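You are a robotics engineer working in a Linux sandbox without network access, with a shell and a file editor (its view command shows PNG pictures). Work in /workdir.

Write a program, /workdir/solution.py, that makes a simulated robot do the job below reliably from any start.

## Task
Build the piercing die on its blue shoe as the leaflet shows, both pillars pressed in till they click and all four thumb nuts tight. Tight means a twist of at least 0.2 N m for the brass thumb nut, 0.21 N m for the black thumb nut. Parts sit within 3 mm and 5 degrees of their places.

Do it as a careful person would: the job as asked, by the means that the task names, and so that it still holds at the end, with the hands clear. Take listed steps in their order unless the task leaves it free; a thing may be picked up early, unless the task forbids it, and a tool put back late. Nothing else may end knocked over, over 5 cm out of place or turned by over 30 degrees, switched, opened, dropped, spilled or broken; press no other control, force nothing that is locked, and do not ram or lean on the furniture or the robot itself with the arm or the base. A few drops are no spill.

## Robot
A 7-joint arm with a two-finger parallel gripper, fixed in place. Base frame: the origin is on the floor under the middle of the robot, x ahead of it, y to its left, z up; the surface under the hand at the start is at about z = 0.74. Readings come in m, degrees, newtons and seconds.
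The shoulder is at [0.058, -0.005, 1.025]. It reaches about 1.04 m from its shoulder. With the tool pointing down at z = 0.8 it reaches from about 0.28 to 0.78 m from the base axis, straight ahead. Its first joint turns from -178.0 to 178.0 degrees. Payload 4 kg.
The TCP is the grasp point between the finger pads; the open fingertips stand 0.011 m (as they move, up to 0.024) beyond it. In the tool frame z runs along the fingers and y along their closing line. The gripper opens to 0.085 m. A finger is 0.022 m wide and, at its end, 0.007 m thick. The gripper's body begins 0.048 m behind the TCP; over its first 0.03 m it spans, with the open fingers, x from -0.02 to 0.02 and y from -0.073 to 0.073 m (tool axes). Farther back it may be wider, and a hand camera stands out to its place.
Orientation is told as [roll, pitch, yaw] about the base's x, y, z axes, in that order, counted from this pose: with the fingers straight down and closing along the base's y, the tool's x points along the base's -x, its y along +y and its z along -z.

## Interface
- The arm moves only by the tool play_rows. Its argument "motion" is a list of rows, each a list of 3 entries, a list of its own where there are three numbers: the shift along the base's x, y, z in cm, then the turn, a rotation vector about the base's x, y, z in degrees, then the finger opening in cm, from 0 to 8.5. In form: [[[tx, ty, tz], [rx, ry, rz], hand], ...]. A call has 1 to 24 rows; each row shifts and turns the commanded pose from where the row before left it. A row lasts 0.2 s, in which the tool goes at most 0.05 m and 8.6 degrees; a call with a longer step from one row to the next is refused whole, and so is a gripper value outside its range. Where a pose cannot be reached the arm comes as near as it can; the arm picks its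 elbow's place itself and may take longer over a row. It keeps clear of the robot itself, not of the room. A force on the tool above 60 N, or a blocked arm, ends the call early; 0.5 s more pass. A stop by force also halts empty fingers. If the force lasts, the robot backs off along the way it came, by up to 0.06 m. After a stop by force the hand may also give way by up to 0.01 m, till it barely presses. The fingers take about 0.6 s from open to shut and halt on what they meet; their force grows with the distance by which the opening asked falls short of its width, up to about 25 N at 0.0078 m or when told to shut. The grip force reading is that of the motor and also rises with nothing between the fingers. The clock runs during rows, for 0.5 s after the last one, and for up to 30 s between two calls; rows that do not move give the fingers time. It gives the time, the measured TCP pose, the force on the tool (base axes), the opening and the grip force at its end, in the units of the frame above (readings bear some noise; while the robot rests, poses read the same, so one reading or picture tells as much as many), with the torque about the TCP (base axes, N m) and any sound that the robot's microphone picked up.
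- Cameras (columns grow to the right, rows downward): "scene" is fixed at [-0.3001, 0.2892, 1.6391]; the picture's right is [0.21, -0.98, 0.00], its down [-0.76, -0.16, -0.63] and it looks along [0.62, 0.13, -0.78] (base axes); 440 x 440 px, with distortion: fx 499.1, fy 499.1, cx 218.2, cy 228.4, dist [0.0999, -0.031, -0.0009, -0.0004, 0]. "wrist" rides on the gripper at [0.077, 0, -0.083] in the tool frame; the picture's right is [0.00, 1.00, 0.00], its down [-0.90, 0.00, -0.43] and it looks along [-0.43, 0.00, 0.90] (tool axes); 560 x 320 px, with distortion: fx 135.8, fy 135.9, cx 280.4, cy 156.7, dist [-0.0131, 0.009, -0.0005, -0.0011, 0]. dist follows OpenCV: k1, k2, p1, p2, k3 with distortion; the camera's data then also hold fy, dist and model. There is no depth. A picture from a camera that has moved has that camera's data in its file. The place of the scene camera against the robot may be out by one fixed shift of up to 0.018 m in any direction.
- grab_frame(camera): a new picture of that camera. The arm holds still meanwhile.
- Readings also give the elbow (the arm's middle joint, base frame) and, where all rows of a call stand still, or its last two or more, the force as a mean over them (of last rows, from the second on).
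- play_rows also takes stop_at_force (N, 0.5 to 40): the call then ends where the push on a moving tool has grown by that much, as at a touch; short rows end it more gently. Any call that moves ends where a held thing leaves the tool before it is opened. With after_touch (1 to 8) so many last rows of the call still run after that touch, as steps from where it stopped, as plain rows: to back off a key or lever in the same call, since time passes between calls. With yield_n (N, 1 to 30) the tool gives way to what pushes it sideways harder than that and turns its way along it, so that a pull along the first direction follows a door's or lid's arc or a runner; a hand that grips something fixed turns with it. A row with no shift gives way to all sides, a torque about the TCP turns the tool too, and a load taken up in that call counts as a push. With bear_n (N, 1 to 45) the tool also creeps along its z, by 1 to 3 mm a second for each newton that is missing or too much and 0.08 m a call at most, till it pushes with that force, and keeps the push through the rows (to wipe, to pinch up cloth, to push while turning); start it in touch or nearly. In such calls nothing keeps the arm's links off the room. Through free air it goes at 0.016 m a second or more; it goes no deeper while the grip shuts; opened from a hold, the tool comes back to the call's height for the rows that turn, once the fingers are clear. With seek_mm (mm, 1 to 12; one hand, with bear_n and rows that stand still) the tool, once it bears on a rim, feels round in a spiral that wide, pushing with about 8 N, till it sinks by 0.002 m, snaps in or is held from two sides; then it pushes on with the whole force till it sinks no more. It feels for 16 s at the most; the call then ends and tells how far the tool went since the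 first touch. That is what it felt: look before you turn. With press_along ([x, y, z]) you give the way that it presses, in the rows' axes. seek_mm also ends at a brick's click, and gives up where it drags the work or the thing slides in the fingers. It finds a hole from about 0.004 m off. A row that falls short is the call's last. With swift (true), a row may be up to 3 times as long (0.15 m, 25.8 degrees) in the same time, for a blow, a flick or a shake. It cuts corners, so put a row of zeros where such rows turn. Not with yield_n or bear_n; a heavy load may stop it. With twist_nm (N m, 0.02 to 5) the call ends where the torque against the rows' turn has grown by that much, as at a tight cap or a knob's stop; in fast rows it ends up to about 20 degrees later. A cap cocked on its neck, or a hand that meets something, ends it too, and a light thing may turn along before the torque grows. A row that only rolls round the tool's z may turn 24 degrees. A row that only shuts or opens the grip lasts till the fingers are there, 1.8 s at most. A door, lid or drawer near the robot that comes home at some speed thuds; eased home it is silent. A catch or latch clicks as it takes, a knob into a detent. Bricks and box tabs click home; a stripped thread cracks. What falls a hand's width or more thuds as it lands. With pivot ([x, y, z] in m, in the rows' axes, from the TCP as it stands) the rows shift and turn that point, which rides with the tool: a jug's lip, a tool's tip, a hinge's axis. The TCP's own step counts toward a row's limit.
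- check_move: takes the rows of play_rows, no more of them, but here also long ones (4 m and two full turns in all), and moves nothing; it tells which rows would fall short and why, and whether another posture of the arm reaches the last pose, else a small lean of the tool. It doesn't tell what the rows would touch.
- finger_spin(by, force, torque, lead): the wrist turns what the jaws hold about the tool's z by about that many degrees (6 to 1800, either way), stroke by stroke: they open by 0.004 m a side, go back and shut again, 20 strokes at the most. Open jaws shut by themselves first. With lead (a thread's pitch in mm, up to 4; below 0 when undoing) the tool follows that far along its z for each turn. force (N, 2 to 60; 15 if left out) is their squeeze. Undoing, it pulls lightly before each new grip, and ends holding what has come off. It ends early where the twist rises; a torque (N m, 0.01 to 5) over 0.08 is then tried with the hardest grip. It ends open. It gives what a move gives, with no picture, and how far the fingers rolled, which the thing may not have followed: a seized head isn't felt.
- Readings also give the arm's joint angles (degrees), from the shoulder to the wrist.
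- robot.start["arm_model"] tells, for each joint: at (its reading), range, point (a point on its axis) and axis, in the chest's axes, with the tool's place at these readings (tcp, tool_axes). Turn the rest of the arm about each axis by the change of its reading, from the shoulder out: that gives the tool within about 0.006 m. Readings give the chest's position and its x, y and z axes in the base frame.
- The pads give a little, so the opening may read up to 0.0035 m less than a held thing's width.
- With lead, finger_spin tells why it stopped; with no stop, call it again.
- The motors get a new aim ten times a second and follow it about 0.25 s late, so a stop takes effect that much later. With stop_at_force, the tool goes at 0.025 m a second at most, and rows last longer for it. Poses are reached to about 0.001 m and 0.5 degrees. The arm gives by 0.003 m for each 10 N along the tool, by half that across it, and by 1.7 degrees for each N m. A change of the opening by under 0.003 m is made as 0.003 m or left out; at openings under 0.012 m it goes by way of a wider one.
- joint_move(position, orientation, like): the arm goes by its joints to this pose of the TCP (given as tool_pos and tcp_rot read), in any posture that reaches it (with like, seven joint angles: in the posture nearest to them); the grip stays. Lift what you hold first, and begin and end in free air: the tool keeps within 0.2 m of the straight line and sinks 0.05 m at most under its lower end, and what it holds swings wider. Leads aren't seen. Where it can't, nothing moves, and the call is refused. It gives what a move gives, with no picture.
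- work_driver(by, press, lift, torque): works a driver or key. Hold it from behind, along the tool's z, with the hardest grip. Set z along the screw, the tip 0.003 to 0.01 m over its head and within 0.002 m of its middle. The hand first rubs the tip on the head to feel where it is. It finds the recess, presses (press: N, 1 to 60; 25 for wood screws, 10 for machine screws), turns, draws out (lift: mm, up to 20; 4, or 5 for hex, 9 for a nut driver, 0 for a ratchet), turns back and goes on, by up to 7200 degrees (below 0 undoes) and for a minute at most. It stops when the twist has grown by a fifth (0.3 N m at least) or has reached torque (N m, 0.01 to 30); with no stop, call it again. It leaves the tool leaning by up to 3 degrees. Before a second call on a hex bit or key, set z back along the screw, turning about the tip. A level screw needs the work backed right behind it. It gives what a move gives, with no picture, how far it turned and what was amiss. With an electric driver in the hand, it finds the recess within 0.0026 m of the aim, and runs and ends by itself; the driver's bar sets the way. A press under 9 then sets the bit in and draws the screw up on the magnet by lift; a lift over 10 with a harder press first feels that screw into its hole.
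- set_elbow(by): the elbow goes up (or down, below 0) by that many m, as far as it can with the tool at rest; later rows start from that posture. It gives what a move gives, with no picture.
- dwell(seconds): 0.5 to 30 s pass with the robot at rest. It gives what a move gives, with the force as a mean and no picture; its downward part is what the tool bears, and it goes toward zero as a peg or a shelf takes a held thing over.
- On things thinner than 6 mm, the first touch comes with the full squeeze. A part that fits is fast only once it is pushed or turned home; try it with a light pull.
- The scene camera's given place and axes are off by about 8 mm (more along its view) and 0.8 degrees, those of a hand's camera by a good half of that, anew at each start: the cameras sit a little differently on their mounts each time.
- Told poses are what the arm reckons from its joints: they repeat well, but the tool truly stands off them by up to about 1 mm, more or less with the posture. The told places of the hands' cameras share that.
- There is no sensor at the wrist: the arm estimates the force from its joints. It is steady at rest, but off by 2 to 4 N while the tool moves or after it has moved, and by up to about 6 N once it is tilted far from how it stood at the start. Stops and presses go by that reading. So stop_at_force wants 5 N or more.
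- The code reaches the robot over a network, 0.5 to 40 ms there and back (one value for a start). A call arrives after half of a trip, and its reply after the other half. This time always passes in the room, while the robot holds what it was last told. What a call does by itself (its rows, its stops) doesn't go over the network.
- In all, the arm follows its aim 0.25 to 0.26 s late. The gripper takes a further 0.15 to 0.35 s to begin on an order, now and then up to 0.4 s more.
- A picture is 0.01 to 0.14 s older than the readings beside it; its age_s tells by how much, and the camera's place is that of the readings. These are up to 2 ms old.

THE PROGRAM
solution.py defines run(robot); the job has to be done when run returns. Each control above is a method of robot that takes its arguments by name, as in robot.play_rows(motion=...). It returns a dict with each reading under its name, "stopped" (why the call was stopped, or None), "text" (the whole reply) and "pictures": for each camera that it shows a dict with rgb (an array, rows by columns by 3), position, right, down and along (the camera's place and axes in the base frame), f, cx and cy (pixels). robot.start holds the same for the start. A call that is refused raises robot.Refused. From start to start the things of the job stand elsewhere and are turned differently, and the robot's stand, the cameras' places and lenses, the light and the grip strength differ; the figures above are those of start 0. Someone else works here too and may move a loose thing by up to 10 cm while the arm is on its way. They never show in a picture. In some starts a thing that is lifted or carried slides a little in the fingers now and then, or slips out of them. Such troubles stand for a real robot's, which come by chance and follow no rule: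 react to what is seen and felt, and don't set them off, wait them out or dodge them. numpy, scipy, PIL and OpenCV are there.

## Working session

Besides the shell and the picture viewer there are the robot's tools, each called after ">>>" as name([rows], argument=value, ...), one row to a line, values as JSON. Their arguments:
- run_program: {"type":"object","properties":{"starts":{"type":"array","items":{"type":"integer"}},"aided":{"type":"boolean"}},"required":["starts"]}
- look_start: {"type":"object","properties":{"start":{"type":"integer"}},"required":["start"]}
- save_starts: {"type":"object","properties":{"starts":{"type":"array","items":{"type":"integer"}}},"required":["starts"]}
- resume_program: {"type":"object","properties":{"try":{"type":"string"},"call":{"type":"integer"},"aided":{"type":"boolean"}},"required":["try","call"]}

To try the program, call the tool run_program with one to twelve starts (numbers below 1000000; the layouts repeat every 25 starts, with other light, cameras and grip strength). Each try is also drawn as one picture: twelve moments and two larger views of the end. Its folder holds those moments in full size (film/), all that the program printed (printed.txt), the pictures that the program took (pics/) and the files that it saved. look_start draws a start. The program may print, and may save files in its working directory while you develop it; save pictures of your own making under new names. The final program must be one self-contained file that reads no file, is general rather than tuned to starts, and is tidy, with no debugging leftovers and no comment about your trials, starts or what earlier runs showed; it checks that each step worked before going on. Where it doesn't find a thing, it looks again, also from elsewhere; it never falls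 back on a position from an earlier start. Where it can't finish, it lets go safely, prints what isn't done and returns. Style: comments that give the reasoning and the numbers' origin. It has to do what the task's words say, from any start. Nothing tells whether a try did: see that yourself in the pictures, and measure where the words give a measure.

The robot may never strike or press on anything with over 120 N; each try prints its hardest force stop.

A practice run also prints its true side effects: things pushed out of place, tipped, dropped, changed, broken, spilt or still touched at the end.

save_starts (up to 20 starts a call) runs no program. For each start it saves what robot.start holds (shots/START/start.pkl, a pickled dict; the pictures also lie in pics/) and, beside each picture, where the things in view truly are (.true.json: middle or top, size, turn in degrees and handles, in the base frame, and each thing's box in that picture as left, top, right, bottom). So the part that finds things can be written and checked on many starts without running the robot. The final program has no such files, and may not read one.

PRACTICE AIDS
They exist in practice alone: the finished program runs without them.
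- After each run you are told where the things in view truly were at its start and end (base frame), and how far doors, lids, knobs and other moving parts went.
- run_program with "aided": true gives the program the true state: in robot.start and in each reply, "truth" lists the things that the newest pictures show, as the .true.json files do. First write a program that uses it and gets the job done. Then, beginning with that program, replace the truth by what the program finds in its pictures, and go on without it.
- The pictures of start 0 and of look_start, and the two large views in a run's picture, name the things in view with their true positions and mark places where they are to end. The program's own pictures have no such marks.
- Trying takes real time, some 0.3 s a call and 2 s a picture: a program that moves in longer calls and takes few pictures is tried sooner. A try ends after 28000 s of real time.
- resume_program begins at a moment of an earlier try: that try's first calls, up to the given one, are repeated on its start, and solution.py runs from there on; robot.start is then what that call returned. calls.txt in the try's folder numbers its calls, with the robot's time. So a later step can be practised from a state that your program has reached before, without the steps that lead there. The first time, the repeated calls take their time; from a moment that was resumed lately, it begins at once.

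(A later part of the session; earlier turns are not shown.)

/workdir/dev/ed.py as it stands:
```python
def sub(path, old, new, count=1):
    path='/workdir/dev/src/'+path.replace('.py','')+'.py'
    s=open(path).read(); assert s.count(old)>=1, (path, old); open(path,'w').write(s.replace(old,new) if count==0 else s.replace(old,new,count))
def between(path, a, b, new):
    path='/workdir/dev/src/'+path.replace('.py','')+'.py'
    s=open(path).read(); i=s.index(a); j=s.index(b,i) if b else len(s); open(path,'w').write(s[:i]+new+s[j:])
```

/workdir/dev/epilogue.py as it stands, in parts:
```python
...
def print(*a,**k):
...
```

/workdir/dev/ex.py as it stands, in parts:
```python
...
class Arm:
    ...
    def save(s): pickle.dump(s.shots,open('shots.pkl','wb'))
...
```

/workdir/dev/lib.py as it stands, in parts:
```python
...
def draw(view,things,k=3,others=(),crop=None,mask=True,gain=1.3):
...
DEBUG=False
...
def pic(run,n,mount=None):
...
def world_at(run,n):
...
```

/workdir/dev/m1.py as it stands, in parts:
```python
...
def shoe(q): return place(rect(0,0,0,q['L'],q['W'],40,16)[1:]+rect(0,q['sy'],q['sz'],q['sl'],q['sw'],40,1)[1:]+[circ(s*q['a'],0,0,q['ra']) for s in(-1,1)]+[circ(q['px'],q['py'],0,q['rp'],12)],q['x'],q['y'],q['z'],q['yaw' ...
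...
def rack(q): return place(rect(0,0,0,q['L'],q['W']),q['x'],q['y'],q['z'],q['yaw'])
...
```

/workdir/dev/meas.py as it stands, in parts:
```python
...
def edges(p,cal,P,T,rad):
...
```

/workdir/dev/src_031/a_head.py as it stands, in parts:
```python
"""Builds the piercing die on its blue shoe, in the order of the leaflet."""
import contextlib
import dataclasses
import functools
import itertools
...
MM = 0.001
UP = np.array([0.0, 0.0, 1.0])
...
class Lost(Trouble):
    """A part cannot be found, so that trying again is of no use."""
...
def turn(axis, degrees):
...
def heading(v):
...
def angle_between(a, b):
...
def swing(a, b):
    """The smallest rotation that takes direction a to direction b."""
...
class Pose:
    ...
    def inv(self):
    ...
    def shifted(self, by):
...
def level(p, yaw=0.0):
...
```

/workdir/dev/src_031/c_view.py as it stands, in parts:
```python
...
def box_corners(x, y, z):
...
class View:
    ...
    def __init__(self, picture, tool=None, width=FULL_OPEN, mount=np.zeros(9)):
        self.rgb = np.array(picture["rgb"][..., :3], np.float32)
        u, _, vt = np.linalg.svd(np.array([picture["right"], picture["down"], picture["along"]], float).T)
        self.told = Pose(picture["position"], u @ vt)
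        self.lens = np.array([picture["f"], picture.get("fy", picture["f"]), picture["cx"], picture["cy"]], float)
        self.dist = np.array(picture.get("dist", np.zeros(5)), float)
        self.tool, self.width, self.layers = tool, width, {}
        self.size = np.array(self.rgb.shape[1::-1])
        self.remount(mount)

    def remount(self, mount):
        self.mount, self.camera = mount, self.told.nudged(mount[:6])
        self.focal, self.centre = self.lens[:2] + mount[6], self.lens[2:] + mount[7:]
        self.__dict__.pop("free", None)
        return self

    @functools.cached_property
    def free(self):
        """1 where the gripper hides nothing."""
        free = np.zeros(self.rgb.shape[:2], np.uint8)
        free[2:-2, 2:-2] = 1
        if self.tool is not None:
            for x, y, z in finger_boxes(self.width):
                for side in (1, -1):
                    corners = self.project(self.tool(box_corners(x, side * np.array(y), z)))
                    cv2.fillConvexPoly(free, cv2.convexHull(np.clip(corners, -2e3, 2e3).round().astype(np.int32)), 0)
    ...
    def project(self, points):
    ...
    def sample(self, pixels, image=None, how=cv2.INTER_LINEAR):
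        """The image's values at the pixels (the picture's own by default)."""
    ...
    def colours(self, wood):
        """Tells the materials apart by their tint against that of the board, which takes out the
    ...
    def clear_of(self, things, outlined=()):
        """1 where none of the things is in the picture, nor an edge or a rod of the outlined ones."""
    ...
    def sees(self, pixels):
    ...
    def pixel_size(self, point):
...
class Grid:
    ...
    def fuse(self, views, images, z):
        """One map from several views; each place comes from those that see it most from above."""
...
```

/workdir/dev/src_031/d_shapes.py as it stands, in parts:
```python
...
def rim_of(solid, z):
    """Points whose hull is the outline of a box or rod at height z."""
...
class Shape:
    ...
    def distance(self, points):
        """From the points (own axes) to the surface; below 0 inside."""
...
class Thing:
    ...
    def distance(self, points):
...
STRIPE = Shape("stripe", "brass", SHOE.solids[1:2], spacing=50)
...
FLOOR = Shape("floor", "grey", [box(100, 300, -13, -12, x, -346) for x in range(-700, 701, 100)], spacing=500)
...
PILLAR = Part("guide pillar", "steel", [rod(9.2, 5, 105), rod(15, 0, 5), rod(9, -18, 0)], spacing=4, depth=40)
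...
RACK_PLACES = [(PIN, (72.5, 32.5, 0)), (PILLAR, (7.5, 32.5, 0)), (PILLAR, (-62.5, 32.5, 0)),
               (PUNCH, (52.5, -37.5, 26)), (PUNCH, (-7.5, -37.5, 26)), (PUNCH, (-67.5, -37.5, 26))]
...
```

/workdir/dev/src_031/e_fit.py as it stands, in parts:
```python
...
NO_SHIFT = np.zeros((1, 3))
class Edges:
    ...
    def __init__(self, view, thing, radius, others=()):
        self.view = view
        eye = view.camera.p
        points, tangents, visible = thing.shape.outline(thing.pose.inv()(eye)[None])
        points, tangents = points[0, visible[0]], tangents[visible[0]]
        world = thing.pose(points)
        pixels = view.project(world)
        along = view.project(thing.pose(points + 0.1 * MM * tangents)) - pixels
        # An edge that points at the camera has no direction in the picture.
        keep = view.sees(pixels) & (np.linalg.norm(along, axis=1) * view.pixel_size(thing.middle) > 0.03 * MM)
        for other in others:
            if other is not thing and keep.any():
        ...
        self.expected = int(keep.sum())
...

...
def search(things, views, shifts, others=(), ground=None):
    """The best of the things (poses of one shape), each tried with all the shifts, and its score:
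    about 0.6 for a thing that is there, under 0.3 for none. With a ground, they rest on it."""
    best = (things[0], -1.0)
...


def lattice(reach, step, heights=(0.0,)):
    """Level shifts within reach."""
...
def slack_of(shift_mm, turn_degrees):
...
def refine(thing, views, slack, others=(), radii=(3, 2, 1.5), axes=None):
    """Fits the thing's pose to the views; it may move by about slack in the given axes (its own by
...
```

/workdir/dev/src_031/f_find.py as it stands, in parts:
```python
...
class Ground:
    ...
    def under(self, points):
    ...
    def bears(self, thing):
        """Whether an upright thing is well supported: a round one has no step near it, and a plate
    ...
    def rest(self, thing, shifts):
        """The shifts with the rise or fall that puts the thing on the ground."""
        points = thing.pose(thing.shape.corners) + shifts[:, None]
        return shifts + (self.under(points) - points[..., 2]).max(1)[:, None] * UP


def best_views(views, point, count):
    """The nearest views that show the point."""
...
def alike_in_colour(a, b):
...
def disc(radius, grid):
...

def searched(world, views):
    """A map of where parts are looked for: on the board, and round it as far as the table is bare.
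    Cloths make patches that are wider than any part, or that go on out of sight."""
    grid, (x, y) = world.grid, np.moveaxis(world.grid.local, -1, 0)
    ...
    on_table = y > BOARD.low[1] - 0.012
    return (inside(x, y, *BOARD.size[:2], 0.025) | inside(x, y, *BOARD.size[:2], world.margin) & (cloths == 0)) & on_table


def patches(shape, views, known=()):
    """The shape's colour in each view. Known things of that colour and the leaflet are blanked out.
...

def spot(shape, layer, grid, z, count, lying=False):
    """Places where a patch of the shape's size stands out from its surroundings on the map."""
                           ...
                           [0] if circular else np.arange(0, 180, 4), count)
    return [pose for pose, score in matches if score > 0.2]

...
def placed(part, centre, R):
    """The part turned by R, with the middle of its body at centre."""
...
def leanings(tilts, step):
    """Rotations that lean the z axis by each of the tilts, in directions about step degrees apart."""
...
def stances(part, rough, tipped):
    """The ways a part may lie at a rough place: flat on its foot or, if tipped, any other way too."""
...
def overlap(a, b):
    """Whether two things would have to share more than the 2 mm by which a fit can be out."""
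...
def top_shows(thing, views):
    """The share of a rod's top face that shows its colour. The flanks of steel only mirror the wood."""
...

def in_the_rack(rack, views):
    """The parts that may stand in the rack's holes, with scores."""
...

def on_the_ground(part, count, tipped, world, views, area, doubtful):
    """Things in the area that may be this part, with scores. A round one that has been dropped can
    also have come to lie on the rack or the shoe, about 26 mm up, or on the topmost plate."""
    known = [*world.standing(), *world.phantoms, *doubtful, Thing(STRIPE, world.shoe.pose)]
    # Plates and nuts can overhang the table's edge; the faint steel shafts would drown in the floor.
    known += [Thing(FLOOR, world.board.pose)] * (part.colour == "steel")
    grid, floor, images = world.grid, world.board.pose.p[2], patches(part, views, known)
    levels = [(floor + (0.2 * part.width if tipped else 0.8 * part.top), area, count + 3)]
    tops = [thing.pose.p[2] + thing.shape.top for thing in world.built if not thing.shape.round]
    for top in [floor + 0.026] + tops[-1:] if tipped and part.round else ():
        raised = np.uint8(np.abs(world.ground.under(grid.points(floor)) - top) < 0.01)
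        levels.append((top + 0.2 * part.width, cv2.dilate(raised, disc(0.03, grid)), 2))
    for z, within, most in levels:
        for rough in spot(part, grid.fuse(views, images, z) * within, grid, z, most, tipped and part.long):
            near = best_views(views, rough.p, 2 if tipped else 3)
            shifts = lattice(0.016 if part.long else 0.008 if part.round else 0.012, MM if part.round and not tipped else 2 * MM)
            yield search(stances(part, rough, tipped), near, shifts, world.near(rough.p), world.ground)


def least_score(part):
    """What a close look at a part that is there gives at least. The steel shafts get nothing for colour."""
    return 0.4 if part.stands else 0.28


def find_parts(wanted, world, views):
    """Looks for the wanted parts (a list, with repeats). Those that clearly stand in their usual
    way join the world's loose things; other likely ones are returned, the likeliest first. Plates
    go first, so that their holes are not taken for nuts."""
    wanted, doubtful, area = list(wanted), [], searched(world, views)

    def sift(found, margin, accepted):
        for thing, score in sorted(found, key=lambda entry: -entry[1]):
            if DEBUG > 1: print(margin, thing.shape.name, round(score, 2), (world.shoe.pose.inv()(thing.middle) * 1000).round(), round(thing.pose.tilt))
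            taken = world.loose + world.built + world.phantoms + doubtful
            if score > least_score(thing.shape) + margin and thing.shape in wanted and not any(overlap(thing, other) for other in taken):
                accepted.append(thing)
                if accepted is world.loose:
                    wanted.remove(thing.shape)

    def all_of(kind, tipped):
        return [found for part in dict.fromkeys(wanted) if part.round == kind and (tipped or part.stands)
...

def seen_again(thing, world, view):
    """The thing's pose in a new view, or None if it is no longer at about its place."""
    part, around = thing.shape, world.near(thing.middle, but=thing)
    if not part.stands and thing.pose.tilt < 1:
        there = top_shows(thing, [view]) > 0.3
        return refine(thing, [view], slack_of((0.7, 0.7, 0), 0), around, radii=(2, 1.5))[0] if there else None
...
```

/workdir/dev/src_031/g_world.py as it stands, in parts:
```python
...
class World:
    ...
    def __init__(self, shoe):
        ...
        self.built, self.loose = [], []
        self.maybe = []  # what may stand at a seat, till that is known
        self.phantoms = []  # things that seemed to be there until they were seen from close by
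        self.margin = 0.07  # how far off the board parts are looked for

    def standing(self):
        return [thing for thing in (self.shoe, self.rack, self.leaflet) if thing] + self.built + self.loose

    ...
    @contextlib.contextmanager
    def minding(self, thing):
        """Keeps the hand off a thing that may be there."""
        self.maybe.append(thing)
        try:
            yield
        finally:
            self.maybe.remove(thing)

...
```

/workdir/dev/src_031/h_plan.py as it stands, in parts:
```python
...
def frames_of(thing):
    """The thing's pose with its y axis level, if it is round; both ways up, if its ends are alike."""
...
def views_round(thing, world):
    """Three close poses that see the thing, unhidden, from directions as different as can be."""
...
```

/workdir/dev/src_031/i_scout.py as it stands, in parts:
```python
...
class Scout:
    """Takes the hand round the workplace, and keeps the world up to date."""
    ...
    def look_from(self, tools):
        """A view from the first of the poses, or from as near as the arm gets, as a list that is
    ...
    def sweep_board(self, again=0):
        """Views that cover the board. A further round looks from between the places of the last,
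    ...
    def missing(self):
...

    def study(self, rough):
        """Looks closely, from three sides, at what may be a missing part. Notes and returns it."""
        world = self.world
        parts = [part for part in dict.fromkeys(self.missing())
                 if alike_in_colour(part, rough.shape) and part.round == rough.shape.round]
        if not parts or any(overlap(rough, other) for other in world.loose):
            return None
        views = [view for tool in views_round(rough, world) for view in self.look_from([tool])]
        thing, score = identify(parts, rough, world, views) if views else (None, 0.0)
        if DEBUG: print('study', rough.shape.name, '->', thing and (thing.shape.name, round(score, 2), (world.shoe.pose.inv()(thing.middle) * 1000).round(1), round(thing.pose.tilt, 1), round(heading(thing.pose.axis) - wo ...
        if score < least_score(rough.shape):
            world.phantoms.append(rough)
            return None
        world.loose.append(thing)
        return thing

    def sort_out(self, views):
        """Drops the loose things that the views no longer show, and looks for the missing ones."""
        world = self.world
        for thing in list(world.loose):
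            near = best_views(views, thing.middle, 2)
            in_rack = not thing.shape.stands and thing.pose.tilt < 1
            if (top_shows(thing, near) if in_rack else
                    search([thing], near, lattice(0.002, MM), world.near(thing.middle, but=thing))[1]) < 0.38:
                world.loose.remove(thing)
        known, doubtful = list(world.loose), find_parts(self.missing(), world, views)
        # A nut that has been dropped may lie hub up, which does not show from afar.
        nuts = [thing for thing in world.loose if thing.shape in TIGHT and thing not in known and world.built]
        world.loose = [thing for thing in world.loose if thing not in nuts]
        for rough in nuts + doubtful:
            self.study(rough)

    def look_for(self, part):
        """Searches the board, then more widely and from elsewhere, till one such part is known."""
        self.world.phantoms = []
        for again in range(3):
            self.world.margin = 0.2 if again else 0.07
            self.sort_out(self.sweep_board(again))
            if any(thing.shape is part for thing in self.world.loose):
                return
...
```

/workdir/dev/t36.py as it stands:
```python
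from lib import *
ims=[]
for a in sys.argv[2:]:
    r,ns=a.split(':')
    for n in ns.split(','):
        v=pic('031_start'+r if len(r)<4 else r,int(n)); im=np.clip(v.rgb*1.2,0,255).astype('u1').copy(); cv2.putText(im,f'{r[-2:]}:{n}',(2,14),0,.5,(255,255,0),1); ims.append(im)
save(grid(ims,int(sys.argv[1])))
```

View /workdir/tmp/m.png

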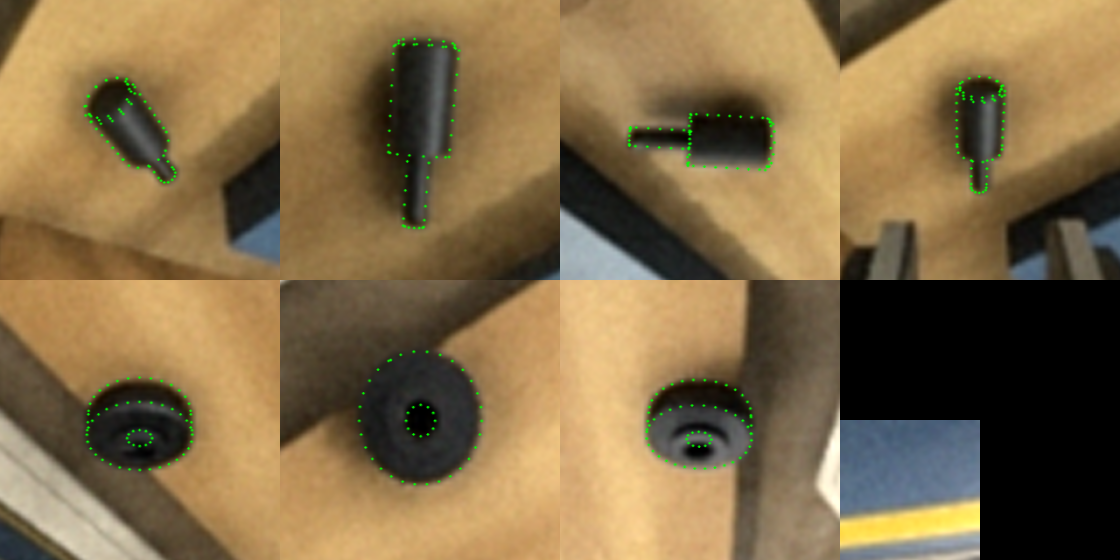

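```bash
cd /workdir/dev; cat > t41.py <<'E'
from lib import *
import re
def vals(t,V):
    out=[]
    for v in best_views(V,t.pose(UP*t.shape.top),3):
        f=lambda k: v.sample(v.project(t.pose(rim_of(t.shape.solids[0]*[1,1,1,1,k,1,1],t.shape.top))),v.layers['grey']).mean()
        out.append((f(.5),f(1.7)))
    return np.array(out+[(np.nan,)*2]*(3-len(out)))
P={};A={}
for d in sorted(glob.glob('/workdir/runs/0[23][81]_start*')):
    r=d.split('/')[3]; L=open(d+'/log.txt').read()
    if '== 1 ' not in L: continue
    w=world_at(r,int(re.search(r'\|(\d+)\] == 0',L)[1])); wood=pic(r,int(re.search(r'\|(\d+)\] == 0',L)[1])).d
    V=[pic(r,i,wood['mount']).colours(wood['wood']) for i in range(5,13)]
    T=[Thing(p,w.rack.pose@level(np.array(pl)*MM)) for p,pl in RACK_PLACES]
    for t in T: P.setdefault(t.shape.name,[]).append(vals(t,V))
    # later sweeps: runs of 8 pictures with open fingers, high up
    N=len(glob.glob(d+'/v/*.pkl')); i=20; seen=0
    while i<N-8 and seen<6:
        v=pic(r,i)
        if v.width>.08 and v.camera.p[2]>0.995 and all(pic(r,j).camera.p[2]>0.995 and pic(r,j).width>.08 for j in range(i+1,i+8)):
            V=[pic(r,j) for j in range(i,i+8)]; b=[x[0] for x in v.d['world']['built']]
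            for k,t in enumerate(T):
                if b.count(t.shape.name)==[1,2,2,3,3,3][k] or r[-2:]=='58' and t.shape is PILLAR and len(b)==9: A.setdefault(t.shape.name,[]).append(vals(t,V)); seen+=t.shape is PILLAR and r[-2:]!='58'
            i+=8
        else: i+=1
for name in P:
    p,a=np.array(P[name]),np.array(A.get(name,P[name][:1]))
    print(name,len(p),len(a))
    for lab,f in (('mean2',lambda x:np.nanmean(x[:,:2,0],1)),('min2',lambda x:np.nanmin(x[:,:2,0],1)),('min3',lambda x:np.nanmin(x[:,:,0],1)),('con2',lambda x:np.nanmean(x[:,:2,0]-x[:,:2,1],1)),('con3',lambda x:np.nanmean(x[:,:,0]-x[:,:,1],1)),('half3',lambda x:np.nanmean(x[:,:,0]-.6*x[:,:,1],1))):
        print('  ',lab,np.sort(f(p))[:4].round(2),np.sort(f(a))[-4:].round(2))
E
python3 t41.py
```

```text
Traceback (most recent call last):
  File "/workdir/dev/t41.py", line 13, in <module>
    w=world_at(r,int(re.search(r'\|(\d+)\] == 0',L)[1])); wood=pic(r,int(re.search(r'\|(\d+)\] == 0',L)[1])).d
  File "/workdir/dev/lib.py", line 49, in world_at
    W=pic(run,n).d['world']; f=[_th(x) for x in W['fixed']]; w=World(f[0]); w.board,w.rack,w.leaflet=f[1:]
      ~~~^^^^^^^
  File "/workdir/dev/lib.py", line 44, in pic
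    d=pickle.load(open(f'/workdir/runs/{run}/v/{n}.pkl','rb')); v=oldview(d,d['mount'] if mount is None else mount); v.d=d
                  ~~~~^^^^^^^^^^^^^^^^^^^^^^^^^^^^^^^^^^^^^^^
FileNotFoundError: [Errno 2] No such file or directory: '/workdir/runs/021_start0/v/90.pkl'
```

```bash
cd /workdir/dev; sed -i "s#sorted(glob.glob('/workdir/runs/0\[23\]\[81\]_start\*'))#sorted(glob.glob('/workdir/runs/028_start*')+glob.glob('/workdir/runs/031_start*'))#" t41.py; python3 t41.py
```

```text
stop pin 24 139
   mean2 [0.79 0.79 0.82 0.85] [0. 0. 0. 0.]
   min2 [0.58 0.59 0.64 0.7 ] [0. 0. 0. 0.]
   min3 [0.58 0.59 0.64 0.7 ] [0. 0. 0. 0.]
   con2 [0.79 0.79 0.82 0.85] [0. 0. 0. 0.]
   con3 [0.76 0.79 0.8  0.84] [0. 0. 0. 0.]
   half3 [0.77 0.79 0.8  0.84] [0. 0. 0. 0.]
guide pillar 48 102
   mean2 [0.6  0.67 0.72 0.82] [1. 1. 1. 1.]
   min2 [0.5  0.59 0.65 0.73] [1. 1. 1. 1.]
   min3 [0.5  0.59 0.65 0.73] [1. 1. 1. 1.]
   con2 [0.54 0.6  0.65 0.66] [0.45 0.45 0.45 0.47]
   con3 [0.54 0.6  0.65 0.66] [0.45 0.45 0.45 0.47]
   half3 [0.56 0.63 0.68 0.75] [0.67 0.67 0.67 0.68]
piercing punch 72 51
   mean2 [0.7  0.72 0.76 0.78] [0. 0. 0. 0.]
   min2 [0.44 0.51 0.56 0.56] [0. 0. 0. 0.]
   min3 [0.44 0.44 0.45 0.46] [0. 0. 0. 0.]
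   con2 [0.65 0.65 0.66 0.7 ] [0. 0. 0. 0.]
   con3 [0.58 0.63 0.63 0.65] [0. 0. 0. 0.]
   half3 [0.66 0.67 0.67 0.68] [0. 0. 0. 0.]
```

```bash
cd /workdir/dev; cat > p50.py <<'E'
from ed import *
sub('a_head','import contextlib\n','import contextlib\nimport copy\n')
sub('c_view','''        self.tool, self.width, self.layers = tool, width, {}
''','''        self.tool, self.width, self.layers, self.coarse = tool, width, {}, 1
''')
sub('c_view','''    @functools.cached_property
    def free(self):''','''    def shrunk(self, by):
        """The view with that many times larger pixels, in which a fit catches on from farther off."""
        def shrink(image):
            return cv2.resize(image, None, fx=1 / by, fy=1 / by, interpolation=cv2.INTER_AREA)
        small = copy.copy(self)
        small.__dict__.pop("slopes", None)
        small.rgb, small.free, small.coarse = shrink(self.rgb), shrink(self.free), by
        small.layers = {colour: shrink(layer) for colour, layer in self.layers.items()}
        small.focal, small.centre, small.size = self.focal / by, (self.centre + 0.5) / by - 0.5, self.size / by
        return small

    @functools.cached_property
    def free(self):''')
sub('e_fit','''    points, tangents = points[0, visible[0]], tangents[visible[0]]
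    keep = np.ones''','''    points, tangents = points[0, visible[0]][::view.coarse], tangents[visible[0]][::view.coarse]
    keep = np.ones''')
sub('e_fit','''With a ground, they rest on it."""''','''With a ground, the shifts' heights
    count from where the thing would rest on it."""''')
sub('f_find','''        """The shifts with the rise or fall that puts the thing on the ground."""
        points = thing.pose(thing.shape.corners) + shifts[:, None]
''','''        """The shifts with the rise or fall that puts the thing on the ground, on top of their own."""
        points = thing.pose(thing.shape.corners) + shifts[:, None] * [1, 1, 0]
''')
sub('f_find','def spot(shape, layer, grid, z, count, lying=False):','def spot(shape, layer, grid, z, count, lying=False, least=0.2):')
sub('f_find','if score > 0.2]','if score > least]')
between('f_find','def on_the_ground','def seen_again','''def on_the_ground(part, count, tipped, world, views, area, doubtful):
    """Things in the area that may be this part, with scores. One that has been dropped can also
    have come to lie on the rack or the shoe, about 26 mm up, or on the topmost plate."""
    known = [*world.standing(), *doubtful, Thing(STRIPE, world.shoe.pose)]
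    # Plates and nuts can overhang the table's edge; the faint steel shafts would drown in the floor.
    known += [Thing(FLOOR, world.board.pose)] * (part.colour == "steel")
    grid, floor, images = world.grid, world.board.pose.p[2], patches(part, views, known)
    levels = [(floor + (0.2 * part.width if tipped else 0.8 * part.top), area, count + 3)]
    tops = [thing.pose.p[2] + thing.shape.top for thing in world.built if not thing.shape.round]
    for top in [floor + 0.026] + tops[-1:] if tipped else ():
        raised = np.uint8(np.abs(world.ground.under(grid.points(floor)) - top) < 0.01)
        levels.append((top + 0.2 * part.width, cv2.dilate(raised, disc(0.03, grid)), 2))
    for z, within, most in levels:
        for rough in spot(part, grid.fuse(views, images, z) * within, grid, z, most, tipped and part.long):
            near = best_views(views, rough.p, 2 if tipped else 3)
            shifts = lattice(0.016 if part.long else 0.008 if part.round else 0.012, MM if part.round and not tipped else 2 * MM)
            yield search(stances(part, rough, tipped), near, shifts, world.near(rough.p), world.ground)


def standing_pillars(world, views, area):
    """Pillars that may have landed on their foot, with scores. Only their top shows by its colour."""
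    images = [view.layers["grey"] * view.clear_of([world.leaflet] + [thing for thing in world.standing() if thing.shape is PILLAR])
              for view in views]
    for z in world.board.pose.p[2] + PILLAR.size[2] + np.array([0, 0.012, 0.024]):
        for top in spot(PILLAR, world.grid.fuse(views, images, z) * area, world.grid, z, 1, least=0.6):
            thing, score = search([Thing(PILLAR, top.raised(-PILLAR.top))], best_views(views, top.p, 2),
                                  lattice(0.006, MM, np.arange(-2, 3) * 3 * MM), world.near(top.p))
            yield thing, score + 0.1


def least_score(part):
    """What a close look at a part that is there gives at least. The steel shafts get nothing for colour."""
    return 0.4 if part.stands else 0.3


def among(thing, others):
    """Whether the thing is most likely one of the others over again."""
    return any(other.distance(thing.middle) < 2 * MM for other in others)


def find_parts(wanted, world, views, thorough):
    """Looks for the wanted parts (a list, with repeats). Those that clearly stand in their usual
    way join the world's loose things; other likely ones are returned, the likeliest first. Plates
    go first, so that their holes are not taken for nuts."""
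    wanted, doubtful, area = list(wanted), [], searched(world, views, 0.2 if thorough else 0.07)

    def sift(found, margin, accepted):
        for thing, score in sorted(found, key=lambda entry: -entry[1]):
            if DEBUG > 1: print(margin, thing.shape.name, round(score, 2), (world.shoe.pose.inv()(thing.middle) * 1000).round(), round(thing.pose.tilt))
            if score < least_score(thing.shape) + margin or thing.shape not in wanted:
                continue
            if accepted is doubtful and not among(thing, world.loose + world.built + doubtful):
                doubtful.append(thing)
            elif accepted is world.loose and not any(overlap(thing, other) for other in world.loose + world.built + doubtful):
                world.loose.append(thing)
                wanted.remove(thing.shape)

    def all_of(kind, tipped):
        return [found for part in dict.fromkeys(wanted) if part.round == kind and (tipped or part.stands)
                for found in on_the_ground(part, wanted.count(part), tipped, world, views, area, doubtful)]

    sift(in_the_rack(world.rack, views), 0.1, world.loose)
    for kind in (False, True):
        sift([found for found in all_of(kind, False) if world.ground.bears(found[0])], 0.07 if kind else 0.02, world.loose)
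        upright = list(standing_pillars(world, views, area)) if kind and PILLAR in wanted else []
        sift(all_of(kind, True) + upright, -0.15 if thorough else -0.08, doubtful)
    return doubtful


def any_way(part, rough):
    """More ways for a part to be at the rough thing's place: propped up on others, or on its side."""
    if not part.round:
        turns = [turn(UP, rough.pose.yaw + yaw) @ turn([0, 1, 0], pitch) @ turn([1, 0, 0], roll) for yaw in range(-16, 17, 8)
                 for pitch in range(-24, 25, 8) for roll in np.arange(-90, 91, 22.5)]
    elif part.long:
        step = np.degrees(0.006 / part.radius)
        turns = [rough.pose.R @ R @ turn([1, 0, 0], flip) for R in leanings(np.arange(0, 35, step), step) for flip in (0, 180)]
    else:
        turns = leanings(np.arange(0, 181, 22.5), 25)
    return [placed(part, rough.pose(rough.shape.centre), R) for R in turns]


def identify(parts, rough, world, views):
    """Which of the parts lies at about the rough thing's place, and how, from close views, with
    its score. If none fits well resting on the ground, a wider search is made in coarser pictures.
    A small tilt on level ground is an error of the fit, and is taken out."""
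    def merit(entry):
        return entry[1] - 0.1 * any(overlap(entry[0], other) for other in solid)

    def polished(found, *stages):
        for thing, _ in sorted(found, key=merit)[-5:]:
            for seen in stages:
                thing.pose, _ = refine(thing, seen, seen[0].coarse * slack_of(2, (8, 8, 0) if thing.shape.round else 4), around)
            yield search([thing], views, NO_SHIFT, around)

    around = world.near(rough.middle, but=rough)
    solid = [world.board] + [thing for thing in around if thing not in world.loose]
    place = level(rough.pose(rough.shape.centre), heading(rough.pose.axis) if rough.shape.round else rough.pose.yaw)
    fits = list(polished([search([rough], views, lattice(0.004, MM), around)], views))
    for part in parts:
        shifts = lattice(0.012 if part.size.max() > 0.03 else 0.006, 2 * MM)
        fits += polished([search([guess], views, shifts, around, world.ground) for guess in stances(part, place, True)], views)
    for part in parts if max(map(merit, fits)) < least_score(rough.shape) + 0.08 else ():
        small = [view.shrunk(2 if part.round else 4) for view in views]
        step = 2 * MM * small[0].coarse
        shifts = lattice(0.012 + 0.2 * part.radius, step, np.arange(-0.016 * (not part.stands), 0.041, step))
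        fits += polished([search([guess], small, shifts, around, world.ground) for guess in any_way(part, rough)], small, views)
    thing, score = max(fits, key=merit)
    if thing.shape.reversible and thing.pose.tilt > 90:
        thing.pose = frames_of(thing)[1]
    upright = placed(thing.shape, thing.pose(thing.shape.centre), swing(thing.pose.axis, UP) @ thing.pose.R)
    rise = world.ground.rest(upright, NO_SHIFT)[0]
    if thing.pose.tilt < (2 if thing.shape.long or not thing.shape.round else 10) and abs(rise[2]) < 2 * MM:
        upright.pose = upright.pose.shifted(rise)
        thing.pose, _ = refine(upright, views, slack_of((2, 2, 0), (0, 0, 0 if thing.shape.round else 2)), around)
    return thing, score


''')
sub('f_find','''def searched(world, views):
    """A map of where parts are looked for: on the board, and round it as far as the table is bare.
    Cloths''','''def searched(world, views, margin):
    """A map of where parts are looked for: on the board, and within the margin where the table is bare.
    Cloths''')
sub('f_find','world.margin','margin')
between('g_world','        self.phantoms','\n    def standing','')
sub('g_world','''    def minding(self, thing):
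        """Keeps the hand off a thing that may be there."""
        self.maybe.append(thing)
        try:
            yield
        finally:
            self.maybe.remove(thing)''','''    def minding(self, *things):
        """Keeps the hand off things that may be there."""
        before, self.maybe = self.maybe, [*self.maybe, *things]
        try:
            yield
        finally:
            self.maybe = before''')
sub('g_world','what may stand at a seat, till that is known','what may be there, till that is known')
between('i_scout','    def study',None,'''    def study(self, rough):
        """Looks closely, from three sides, at what may be a missing part, and notes it if it is one."""
        world = self.world
        parts = [part for part in dict.fromkeys(self.missing())
                 if alike_in_colour(part, rough.shape) and part.round == rough.shape.round]
        if rough.shape not in parts or among(rough, world.loose):
            return
        with world.minding(rough):
            views = [view for tool in views_round(rough, world) for view in self.look_from([tool])]
        thing, score = identify(parts, rough, world, views) if views else (rough, 0.0)
        if DEBUG: print('study', rough.shape.name, '->', thing and (thing.shape.name, round(score, 2), (world.shoe.pose.inv()(thing.middle) * 1000).round(1), round(thing.pose.tilt, 1), round(heading(thing.pose.axis) - world.shoe.pose.yaw)))
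        if score > least_score(thing.shape) and not among(thing, world.loose + world.built):
            world.loose.append(thing)

    def sort_out(self, views, thorough=False):
        """Drops the loose things that the views no longer show, and looks for the missing ones."""
        world, first = self.world, not self.world.loose + self.world.built
        for thing in list(world.loose):
            near = best_views(views, thing.middle, 2)
            if (top_shows(thing, near) if on_its_shaft(thing) else
                    search([thing], near, lattice(0.002, MM), world.near(thing.middle, but=thing))[1]) < 0.38:
                world.loose.remove(thing)
        known, doubtful = list(world.loose), find_parts(self.missing(), world, views, thorough)
        if not first:  # what has been dropped is not trusted from afar: a nut may lie hub up
            world.loose, doubtful = known, world.loose[len(known):] + doubtful
        with world.minding(*doubtful):
            for rough in doubtful:
                self.study(rough)

    def look_for(self, part):
        """Searches the board, then more widely and from elsewhere, till all parts are known. One
        that is still missing then only ends the job if it is the one that is needed now."""
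        for again in range(3):
            self.sort_out(self.sweep_board(again), again > 0)
            if not self.missing():
                break
        if not any(thing.shape is part for thing in self.world.loose):
            raise Lost(f"no {part.name} is to be seen")
''')
sub('f_find','''def in_the_rack(rack''','''def on_its_shaft(thing):
    return not thing.shape.stands and thing.pose.tilt < 3


def in_the_rack(rack''')
sub('f_find','    if not part.stands and thing.pose.tilt < 1:\n','    if on_its_shaft(thing):\n')
E
python3 p50.py; cat > t42.py <<'E'
"""sweep finder + identify with the saved close views: run:sweep_first:close_first"""
from lib import *
import lib
ims=[]
for a in sys.argv[1:]:
    r,n,c=a.split(':'); r='031_start'+r if len(r)<4 else r; n=int(n); c=int(c)
    V=[pic(r,i) for i in range(n,n+8)]; w=world_at(r,n); C=[pic(r,i) for i in range(c,c+3)]
    s=Scout.__new__(Scout); s.world=w; R=[]; s.study=R.append; t0=time.time(); s.sort_out(V); print(a,[p.name for p in s.missing()],round(time.time()-t0),'s')
    for rough in R:
        f=lambda t:f'{t.shape.name[-6:]} {(w.shoe.pose.inv()(t.middle)*1000).round()} {t.pose.tilt:.0f}'
        if not all(v.sees(v.project(rough.middle)) and np.linalg.norm(v.camera.p-rough.middle)<.26 for v in C[1:]): print('   ',f(rough),'no views'); continue
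        t0=time.time(); t,sc=identify([rough.shape],rough,w,C); print('   ',f(rough),'->',f(t),round(sc,2),round(time.time()-t0),'s')
        if sc>.3: ims+=[cv2.resize(draw(v,[t],k=3,crop=(t.middle,int(1.3*t.shape.radius/v.pixel_size(t.middle))+8),mask=False,others=w.near(t.middle)),(200,200),interpolation=cv2.INTER_AREA) for v in C]
save(grid(ims,6))
E
grep -h "study" ../runs/031_start{56,61,53}/log.txt | grep -E "block|black" | cut -c1-40; python3 t42.py 51:81:89 57:105:102 56:131:139 58:328:336 53:163:171
```

```text
825 [374|142] study die block -> ('die b
355 [165|61] study black thumb nut -> ('
1364 [766|174] study black thumb nut -> 
51:81:89 ['guide pillar'] 8 s
    pillar [180.  99.  -7.] 90 -> pillar [180.  97.  -9.] 93 0.4 2 s
    pillar [225.  77.   8.] 110 -> pillar [201.  88.   7.] 100 0.24 21 s
    pillar [156. -15.  64.] 0 -> pillar [146. -21.  46.] 51 0.22 22 s
    pillar [ 319. -164.   45.] 0 no views
57:105:102 ['guide pillar'] 3 s
    pillar [ 184. -149.   70.] 0 no views
    pillar [ 350. -152.   48.] 0 no views
56:131:139 ['die block'] 5 s
     block [-10.  -2.  41.] 5 ->  block [-10.   0.  45.] 0 0.61 1 s
     block [-28. -16.  18.] 9 ->  block [-10.   0.  45.] 0 0.61 4 s
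58:328:336 ['guide pillar'] 11 s
    pillar [-16. -30.  39.] 0 no views
    pillar [-334.   74.   70.] 0 -> pillar [-331.   58.   58.] 24 0.43 22 s
    pillar [-328.   42.   30.] 80 -> pillar [-350.   40.   32.] 79 0.2 22 s
    pillar [-324.  -12.   24.] 50 -> pillar [-309.   11.   75.] 121 0.15 20 s
    pillar [420.  27.  57.] 0 no views
53:163:171 ['black thumb nut'] 4 s
    mb nut [182. 124. -15.] 0 -> mb nut [182. 123. -15.] 178 0.52 1 s
```

```bash
cd /workdir/dev; python3 - <<'E'
from lib import *
r='031_start57'; w=world_at(r,105); C=[pic(r,i) for i in (102,103,104)]
rough=Thing(PILLAR,w.shoe.pose@level((.04,.035,.018)))
t,sc=identify([PILLAR],rough,w,C); print(w.shoe.pose.inv()(t.middle),t.pose.tilt,sc)
top=t.pose(UP*.105); ims=[]
for i in range(105,129):
    v=pic(r,i)
    if v.sees(v.project(top)) and np.linalg.norm(v.camera.p-top)<.3:
        print(i,round(np.linalg.norm(v.camera.p-top),2),round(angle_between(v.camera.p-top,UP)),top_shows(t,[v]).round(2),search([t],[v],lattice(.001,MM),w.near(top))[1].round(2),end=' | ')
        ims.append(cv2.resize(draw(v,[],k=3,crop=(top,45),mask=False),(200,200),interpolation=cv2.INTER_AREA))
save(grid(ims,5))
E
```

```text
[0.02488305 0.03656173 0.06150003] 0.0 0.36400948089327934
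105 0.17 44 0.9 0.42 | 112 0.21 53 0.95 0.44 | 113 0.2 52 0.9 0.38 | 117 0.29 64 1.0 0.38 | 121 0.14 25 0.99 0.38 | 122 0.22 55 0.9 0.45 | 123 0.24 59 0.81 0.33 | 124 0.17 43 0.98 0.43 | 
```

View /workdir/tmp/m.png

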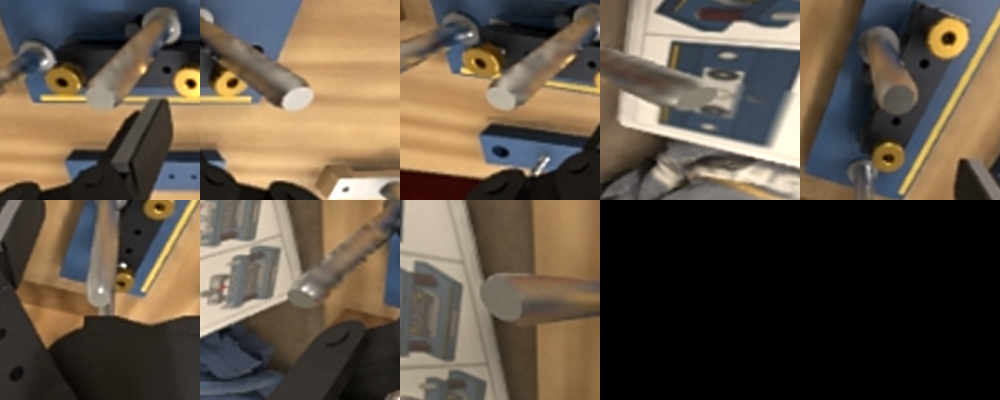

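```bash
cd /workdir/dev; cat > p51.py <<'E'
from ed import *
between('f_find','def standing_pillars','def least_score','''def standing_pillars(world, views, area):
    """Pillars that may have landed on their foot, with scores. Only their top shows by its colour."""
    others = [world.leaflet] + [thing for thing in world.standing() if thing.shape is PILLAR]
    images = [view.layers["grey"] * view.clear_of(others) for view in views]
    for z in world.board.pose.p[2] + PILLAR.size[2] + np.array([0, 0.012, 0.024]):
        for top in spot(PILLAR, world.grid.fuse(views, images, z) * area, world.grid, z, 6):
            thing = Thing(PILLAR, top.raised(-PILLAR.top))
            yield search([thing], best_views(views, thing.middle, 2), lattice(0.006, 1.5 * MM, np.arange(-2, 3) * 3 * MM),
                         world.near(thing.middle))


''')
sub('f_find',', lying=False, least=0.2):',', lying=False):')
sub('f_find','if score > least]','if score > 0.2]')
sub('f_find','''        upright = list(standing_pillars(world, views, area)) if kind and PILLAR in wanted else []
        sift(all_of(kind, True) + upright, -0.15 if thorough else -0.08, doubtful)
''','''        sift(all_of(kind, True), -0.15 if thorough else -0.08, doubtful)
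    sift(standing_pillars(world, views, area) if PILLAR in wanted else (), 0.0, doubtful)
''')
sub('i_scout','''        with world.minding(*doubtful):''','''        with world.minding(*doubtful):''')
E
python3 p51.py; python3 t42.py 57:105:102 57:113:102 57:121:102 51:81:89; sed -n '/== 1 die/,$p' ../runs/031_start61/log.txt | grep -E "study|INJ" | cut -c1-100
```

```text
57:105:102 ['guide pillar'] 4 s
57:113:102 ['guide pillar'] 3 s
    pillar [ 268. -166.   45.] 0 no views
    pillar [ 253. -166.   60.] 0 no views
57:121:102 ['guide pillar', 'die spring'] 5 s
    pillar [23. 38. 66.] 0 -> pillar [25. 37. 62.] 0 0.36 24 s
51:81:89 ['guide pillar'] 10 s
    pillar [180.  99.  -7.] 90 -> pillar [180.  97.  -9.] 93 0.4 2 s
    pillar [225.  77.   8.] 110 -> pillar [201.  88.   7.] 100 0.24 23 s
160 [78|22] INJECT 18 25 [-37.   2.  98.]
273 [128|44] study piercing punch -> ('piercing punch', (0.22), array([-86.4,  -0.4,  50.8]), (98.4)
287 [134|47] study piercing punch -> ('piercing punch', (0.22), array([-68.8, -21.9,  12.9]), (69.7)
302 [141|50] study piercing punch -> ('piercing punch', (0.3), array([-26.6, -54. ,   3.1]), (86.5),
355 [165|61] study black thumb nut -> ('black thumb nut', (0.2), array([ 393.6, -237.4,  -11.5]), (5
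```

```bash
cd /workdir/dev; python3 - <<'E'
from lib import *
r='031_start57'; ims=[]
for n in (105,113):
    V=[pic(r,i) for i in range(n,n+8)]; w=world_at(r,n); area=searched(w,V,.07)
    others = [w.leaflet] + [thing for thing in w.standing() if thing.shape is PILLAR]
    images = [view.layers["grey"] * view.clear_of(others) for view in V]
    z=w.board.pose.p[2]+.147; m=w.grid.fuse(V,images,z)*area
    print([(w.shoe.pose.inv()(t.p)[:2]*1000).round().tolist() for t in spot(PILLAR,m,w.grid,z,8)])
    ims.append((np.dstack([m]*3)*255).astype('u1')[::-1][60:-60,50:-50])
save(grid(ims,2))
E
```

```text
[[188.0, -148.0], [344.0, -146.0], [302.0, -22.0], [302.0, -148.0], [346.0, -20.0], [352.0, 154.0], [340.0, 166.0], [-168.0, 34.0]]
[[386.0, -166.0], [202.0, -168.0], [42.0, 72.0], [246.0, -164.0], [-38.0, -132.0], [456.0, 148.0], [358.0, -168.0], [390.0, 150.0]]
```

View /workdir/tmp/m.png

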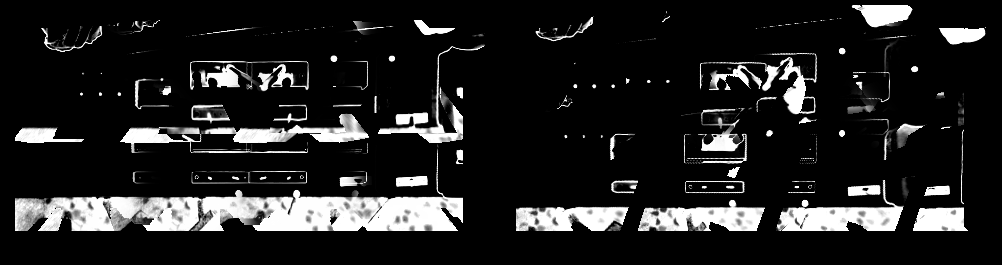

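```bash
cd /workdir/dev; cat > p52.py <<'E'
from ed import *
between('f_find','def standing_pillars','def least_score','''def standing_pillars(world, views):
    """Pillars that may have landed on their foot, with scores. Their flanks only mirror the wood,
    so the whole board is gone through, tile by tile, by the edges."""
    for tile in world.board.pose(box_corners(np.arange(-0.375, 0.4, 0.05), np.arange(-0.15, 0.2, 0.05), [0])):
        yield search([Thing(PILLAR, level(tile))], best_views(views, tile + UP * PILLAR.size[2] / 2, 2),
                     lattice(0.036, 2 * MM), (), world.ground)


''')
sub('f_find','standing_pillars(world, views, area) if','standing_pillars(world, views) if')
E
python3 p52.py; python3 - <<'E'
from lib import *
for r,n in (('57',105),('57',113),('57',121),('51',81),('58',328),('58',397)):
    r='031_start'+r; V=[pic(r,i) for i in range(n,n+8)]; w=world_at(r,n); t0=time.time()
    F=sorted(standing_pillars(w,V),key=lambda f:-f[1]); F=[f for f in F if not among(f[0],w.loose+w.built)][:4]
    print(r,n,round(time.time()-t0),[((w.shoe.pose.inv()(t.middle)*1000).round().tolist(),float(s.round(2))) for t,s in F])
E
```

```text
031_start57 105 5 [([25.0, 37.0, 62.0], 0.42), ([24.0, 37.0, 62.0], 0.42), ([77.0, -224.0, 40.0], 0.29), ([235.0, 70.0, 40.0], 0.26)]
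031_start57 113 5 [([272.0, -166.0, 40.0], 0.42), ([272.0, -167.0, 40.0], 0.41), ([25.0, 39.0, 62.0], 0.39), ([25.0, 37.0, 62.0], 0.35)]
031_start57 121 6 [([25.0, 36.0, 62.0], 0.42), ([25.0, 37.0, 62.0], 0.39), ([234.0, 66.0, 40.0], 0.35), ([80.0, -224.0, 40.0], 0.35)]
031_start51 81 6 [([215.0, -160.0, 39.0], 0.28), ([-121.0, 13.0, 66.0], 0.27), ([-115.0, 51.0, 61.0], 0.27), ([-110.0, -146.0, 39.0], 0.26)]
031_start58 328 6 [([99.0, 104.0, 39.0], 0.3), ([375.0, -24.0, 39.0], 0.28), ([89.0, 102.0, 39.0], 0.28), ([-337.0, 80.0, 70.0], 0.25)]
031_start58 397 6 [([235.0, -136.0, 39.0], 0.37), ([281.0, -126.0, 39.0], 0.35), ([285.0, -124.0, 39.0], 0.34), ([377.0, -24.0, 39.0], 0.3)]
```

```bash
cd /workdir/dev; cat > p53.py <<'E'
from ed import *
sub('f_find','''        yield search([Thing(PILLAR, level(tile))], best_views(views, tile + UP * PILLAR.size[2] / 2, 2),
                     lattice(0.036, 2 * MM), (), world.ground)
''','''        thing, score = search([Thing(PILLAR, level(tile))], best_views(views, tile + UP * PILLAR.size[2] / 2, 2),
                              lattice(0.036, 2 * MM), (), world.ground)
        if not any(overlap(thing, other) for other in world.loose + world.built):
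            yield thing, score
''')
E
python3 p53.py; python3 t42.py 61:25:22 57:113:102 58:397:397; python3 t36.py 2 61:22,23
```

```text
61:25:22 ['die block'] 5 s
     block [-12. -38.   9.] 0 ->  block [ -2. -27.  44.] 17 0.27 4 s
57:113:102 ['guide pillar'] 8 s
    pillar [25. 39. 62.] 0 -> pillar [25. 37. 62.] 0 0.36 23 s
58:397:397 ['guide pillar'] 0 s
    pillar [-265.   80.   51.] 0 no views
```

View /workdir/tmp/m.png

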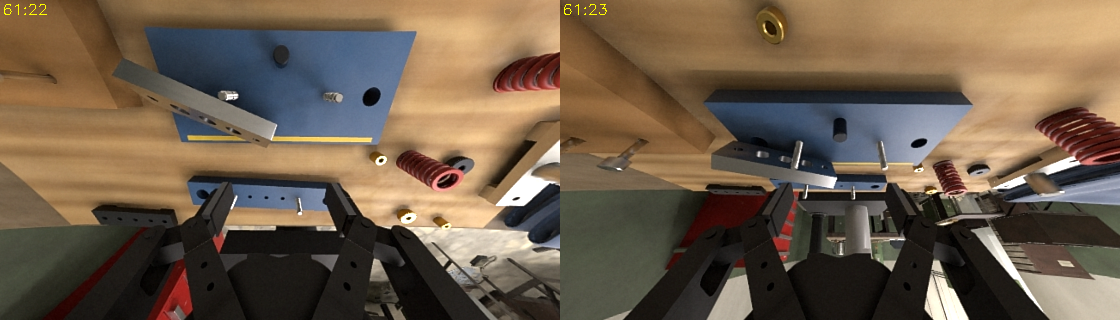

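```bash
cd /workdir/dev; cat > p54.py <<'E'
from ed import *
sub('i_scout','''        known, doubtful = list(world.loose), find_parts(self.missing(), world, views, thorough)
        if not first:  # what has been dropped is not trusted from afar: a nut may lie hub up
''','''        # What turns up after a mishap is not trusted from afar (a nut may lie hub up), so twice as
        # many are taken down as are missing, and all are looked at closely.
        known, doubtful = list(world.loose), find_parts(self.missing() * (2 - first), world, views, thorough)
        if not first:
''')
E
python3 p54.py; sed -i 's/s.sort_out(V)/s.sort_out(V,bool(os.environ.get("TH")))/' t42.py; TH=1 python3 t42.py 61:25:22 61:33:22
```

```text
61:25:22 ['die block'] 4 s
     block [-12. -38.   9.] 0 ->  block [ -2. -27.  44.] 17 0.27 4 s
     block [-66. -20.  38.] 18 ->  block [-69. -16.  23.] 56 0.52 4 s
61:33:22 ['die block', 'piercing punch'] 6 s
     block [-68. -12.  15.] 5 ->  block [-69. -16.  23.] 56 0.52 4 s
```

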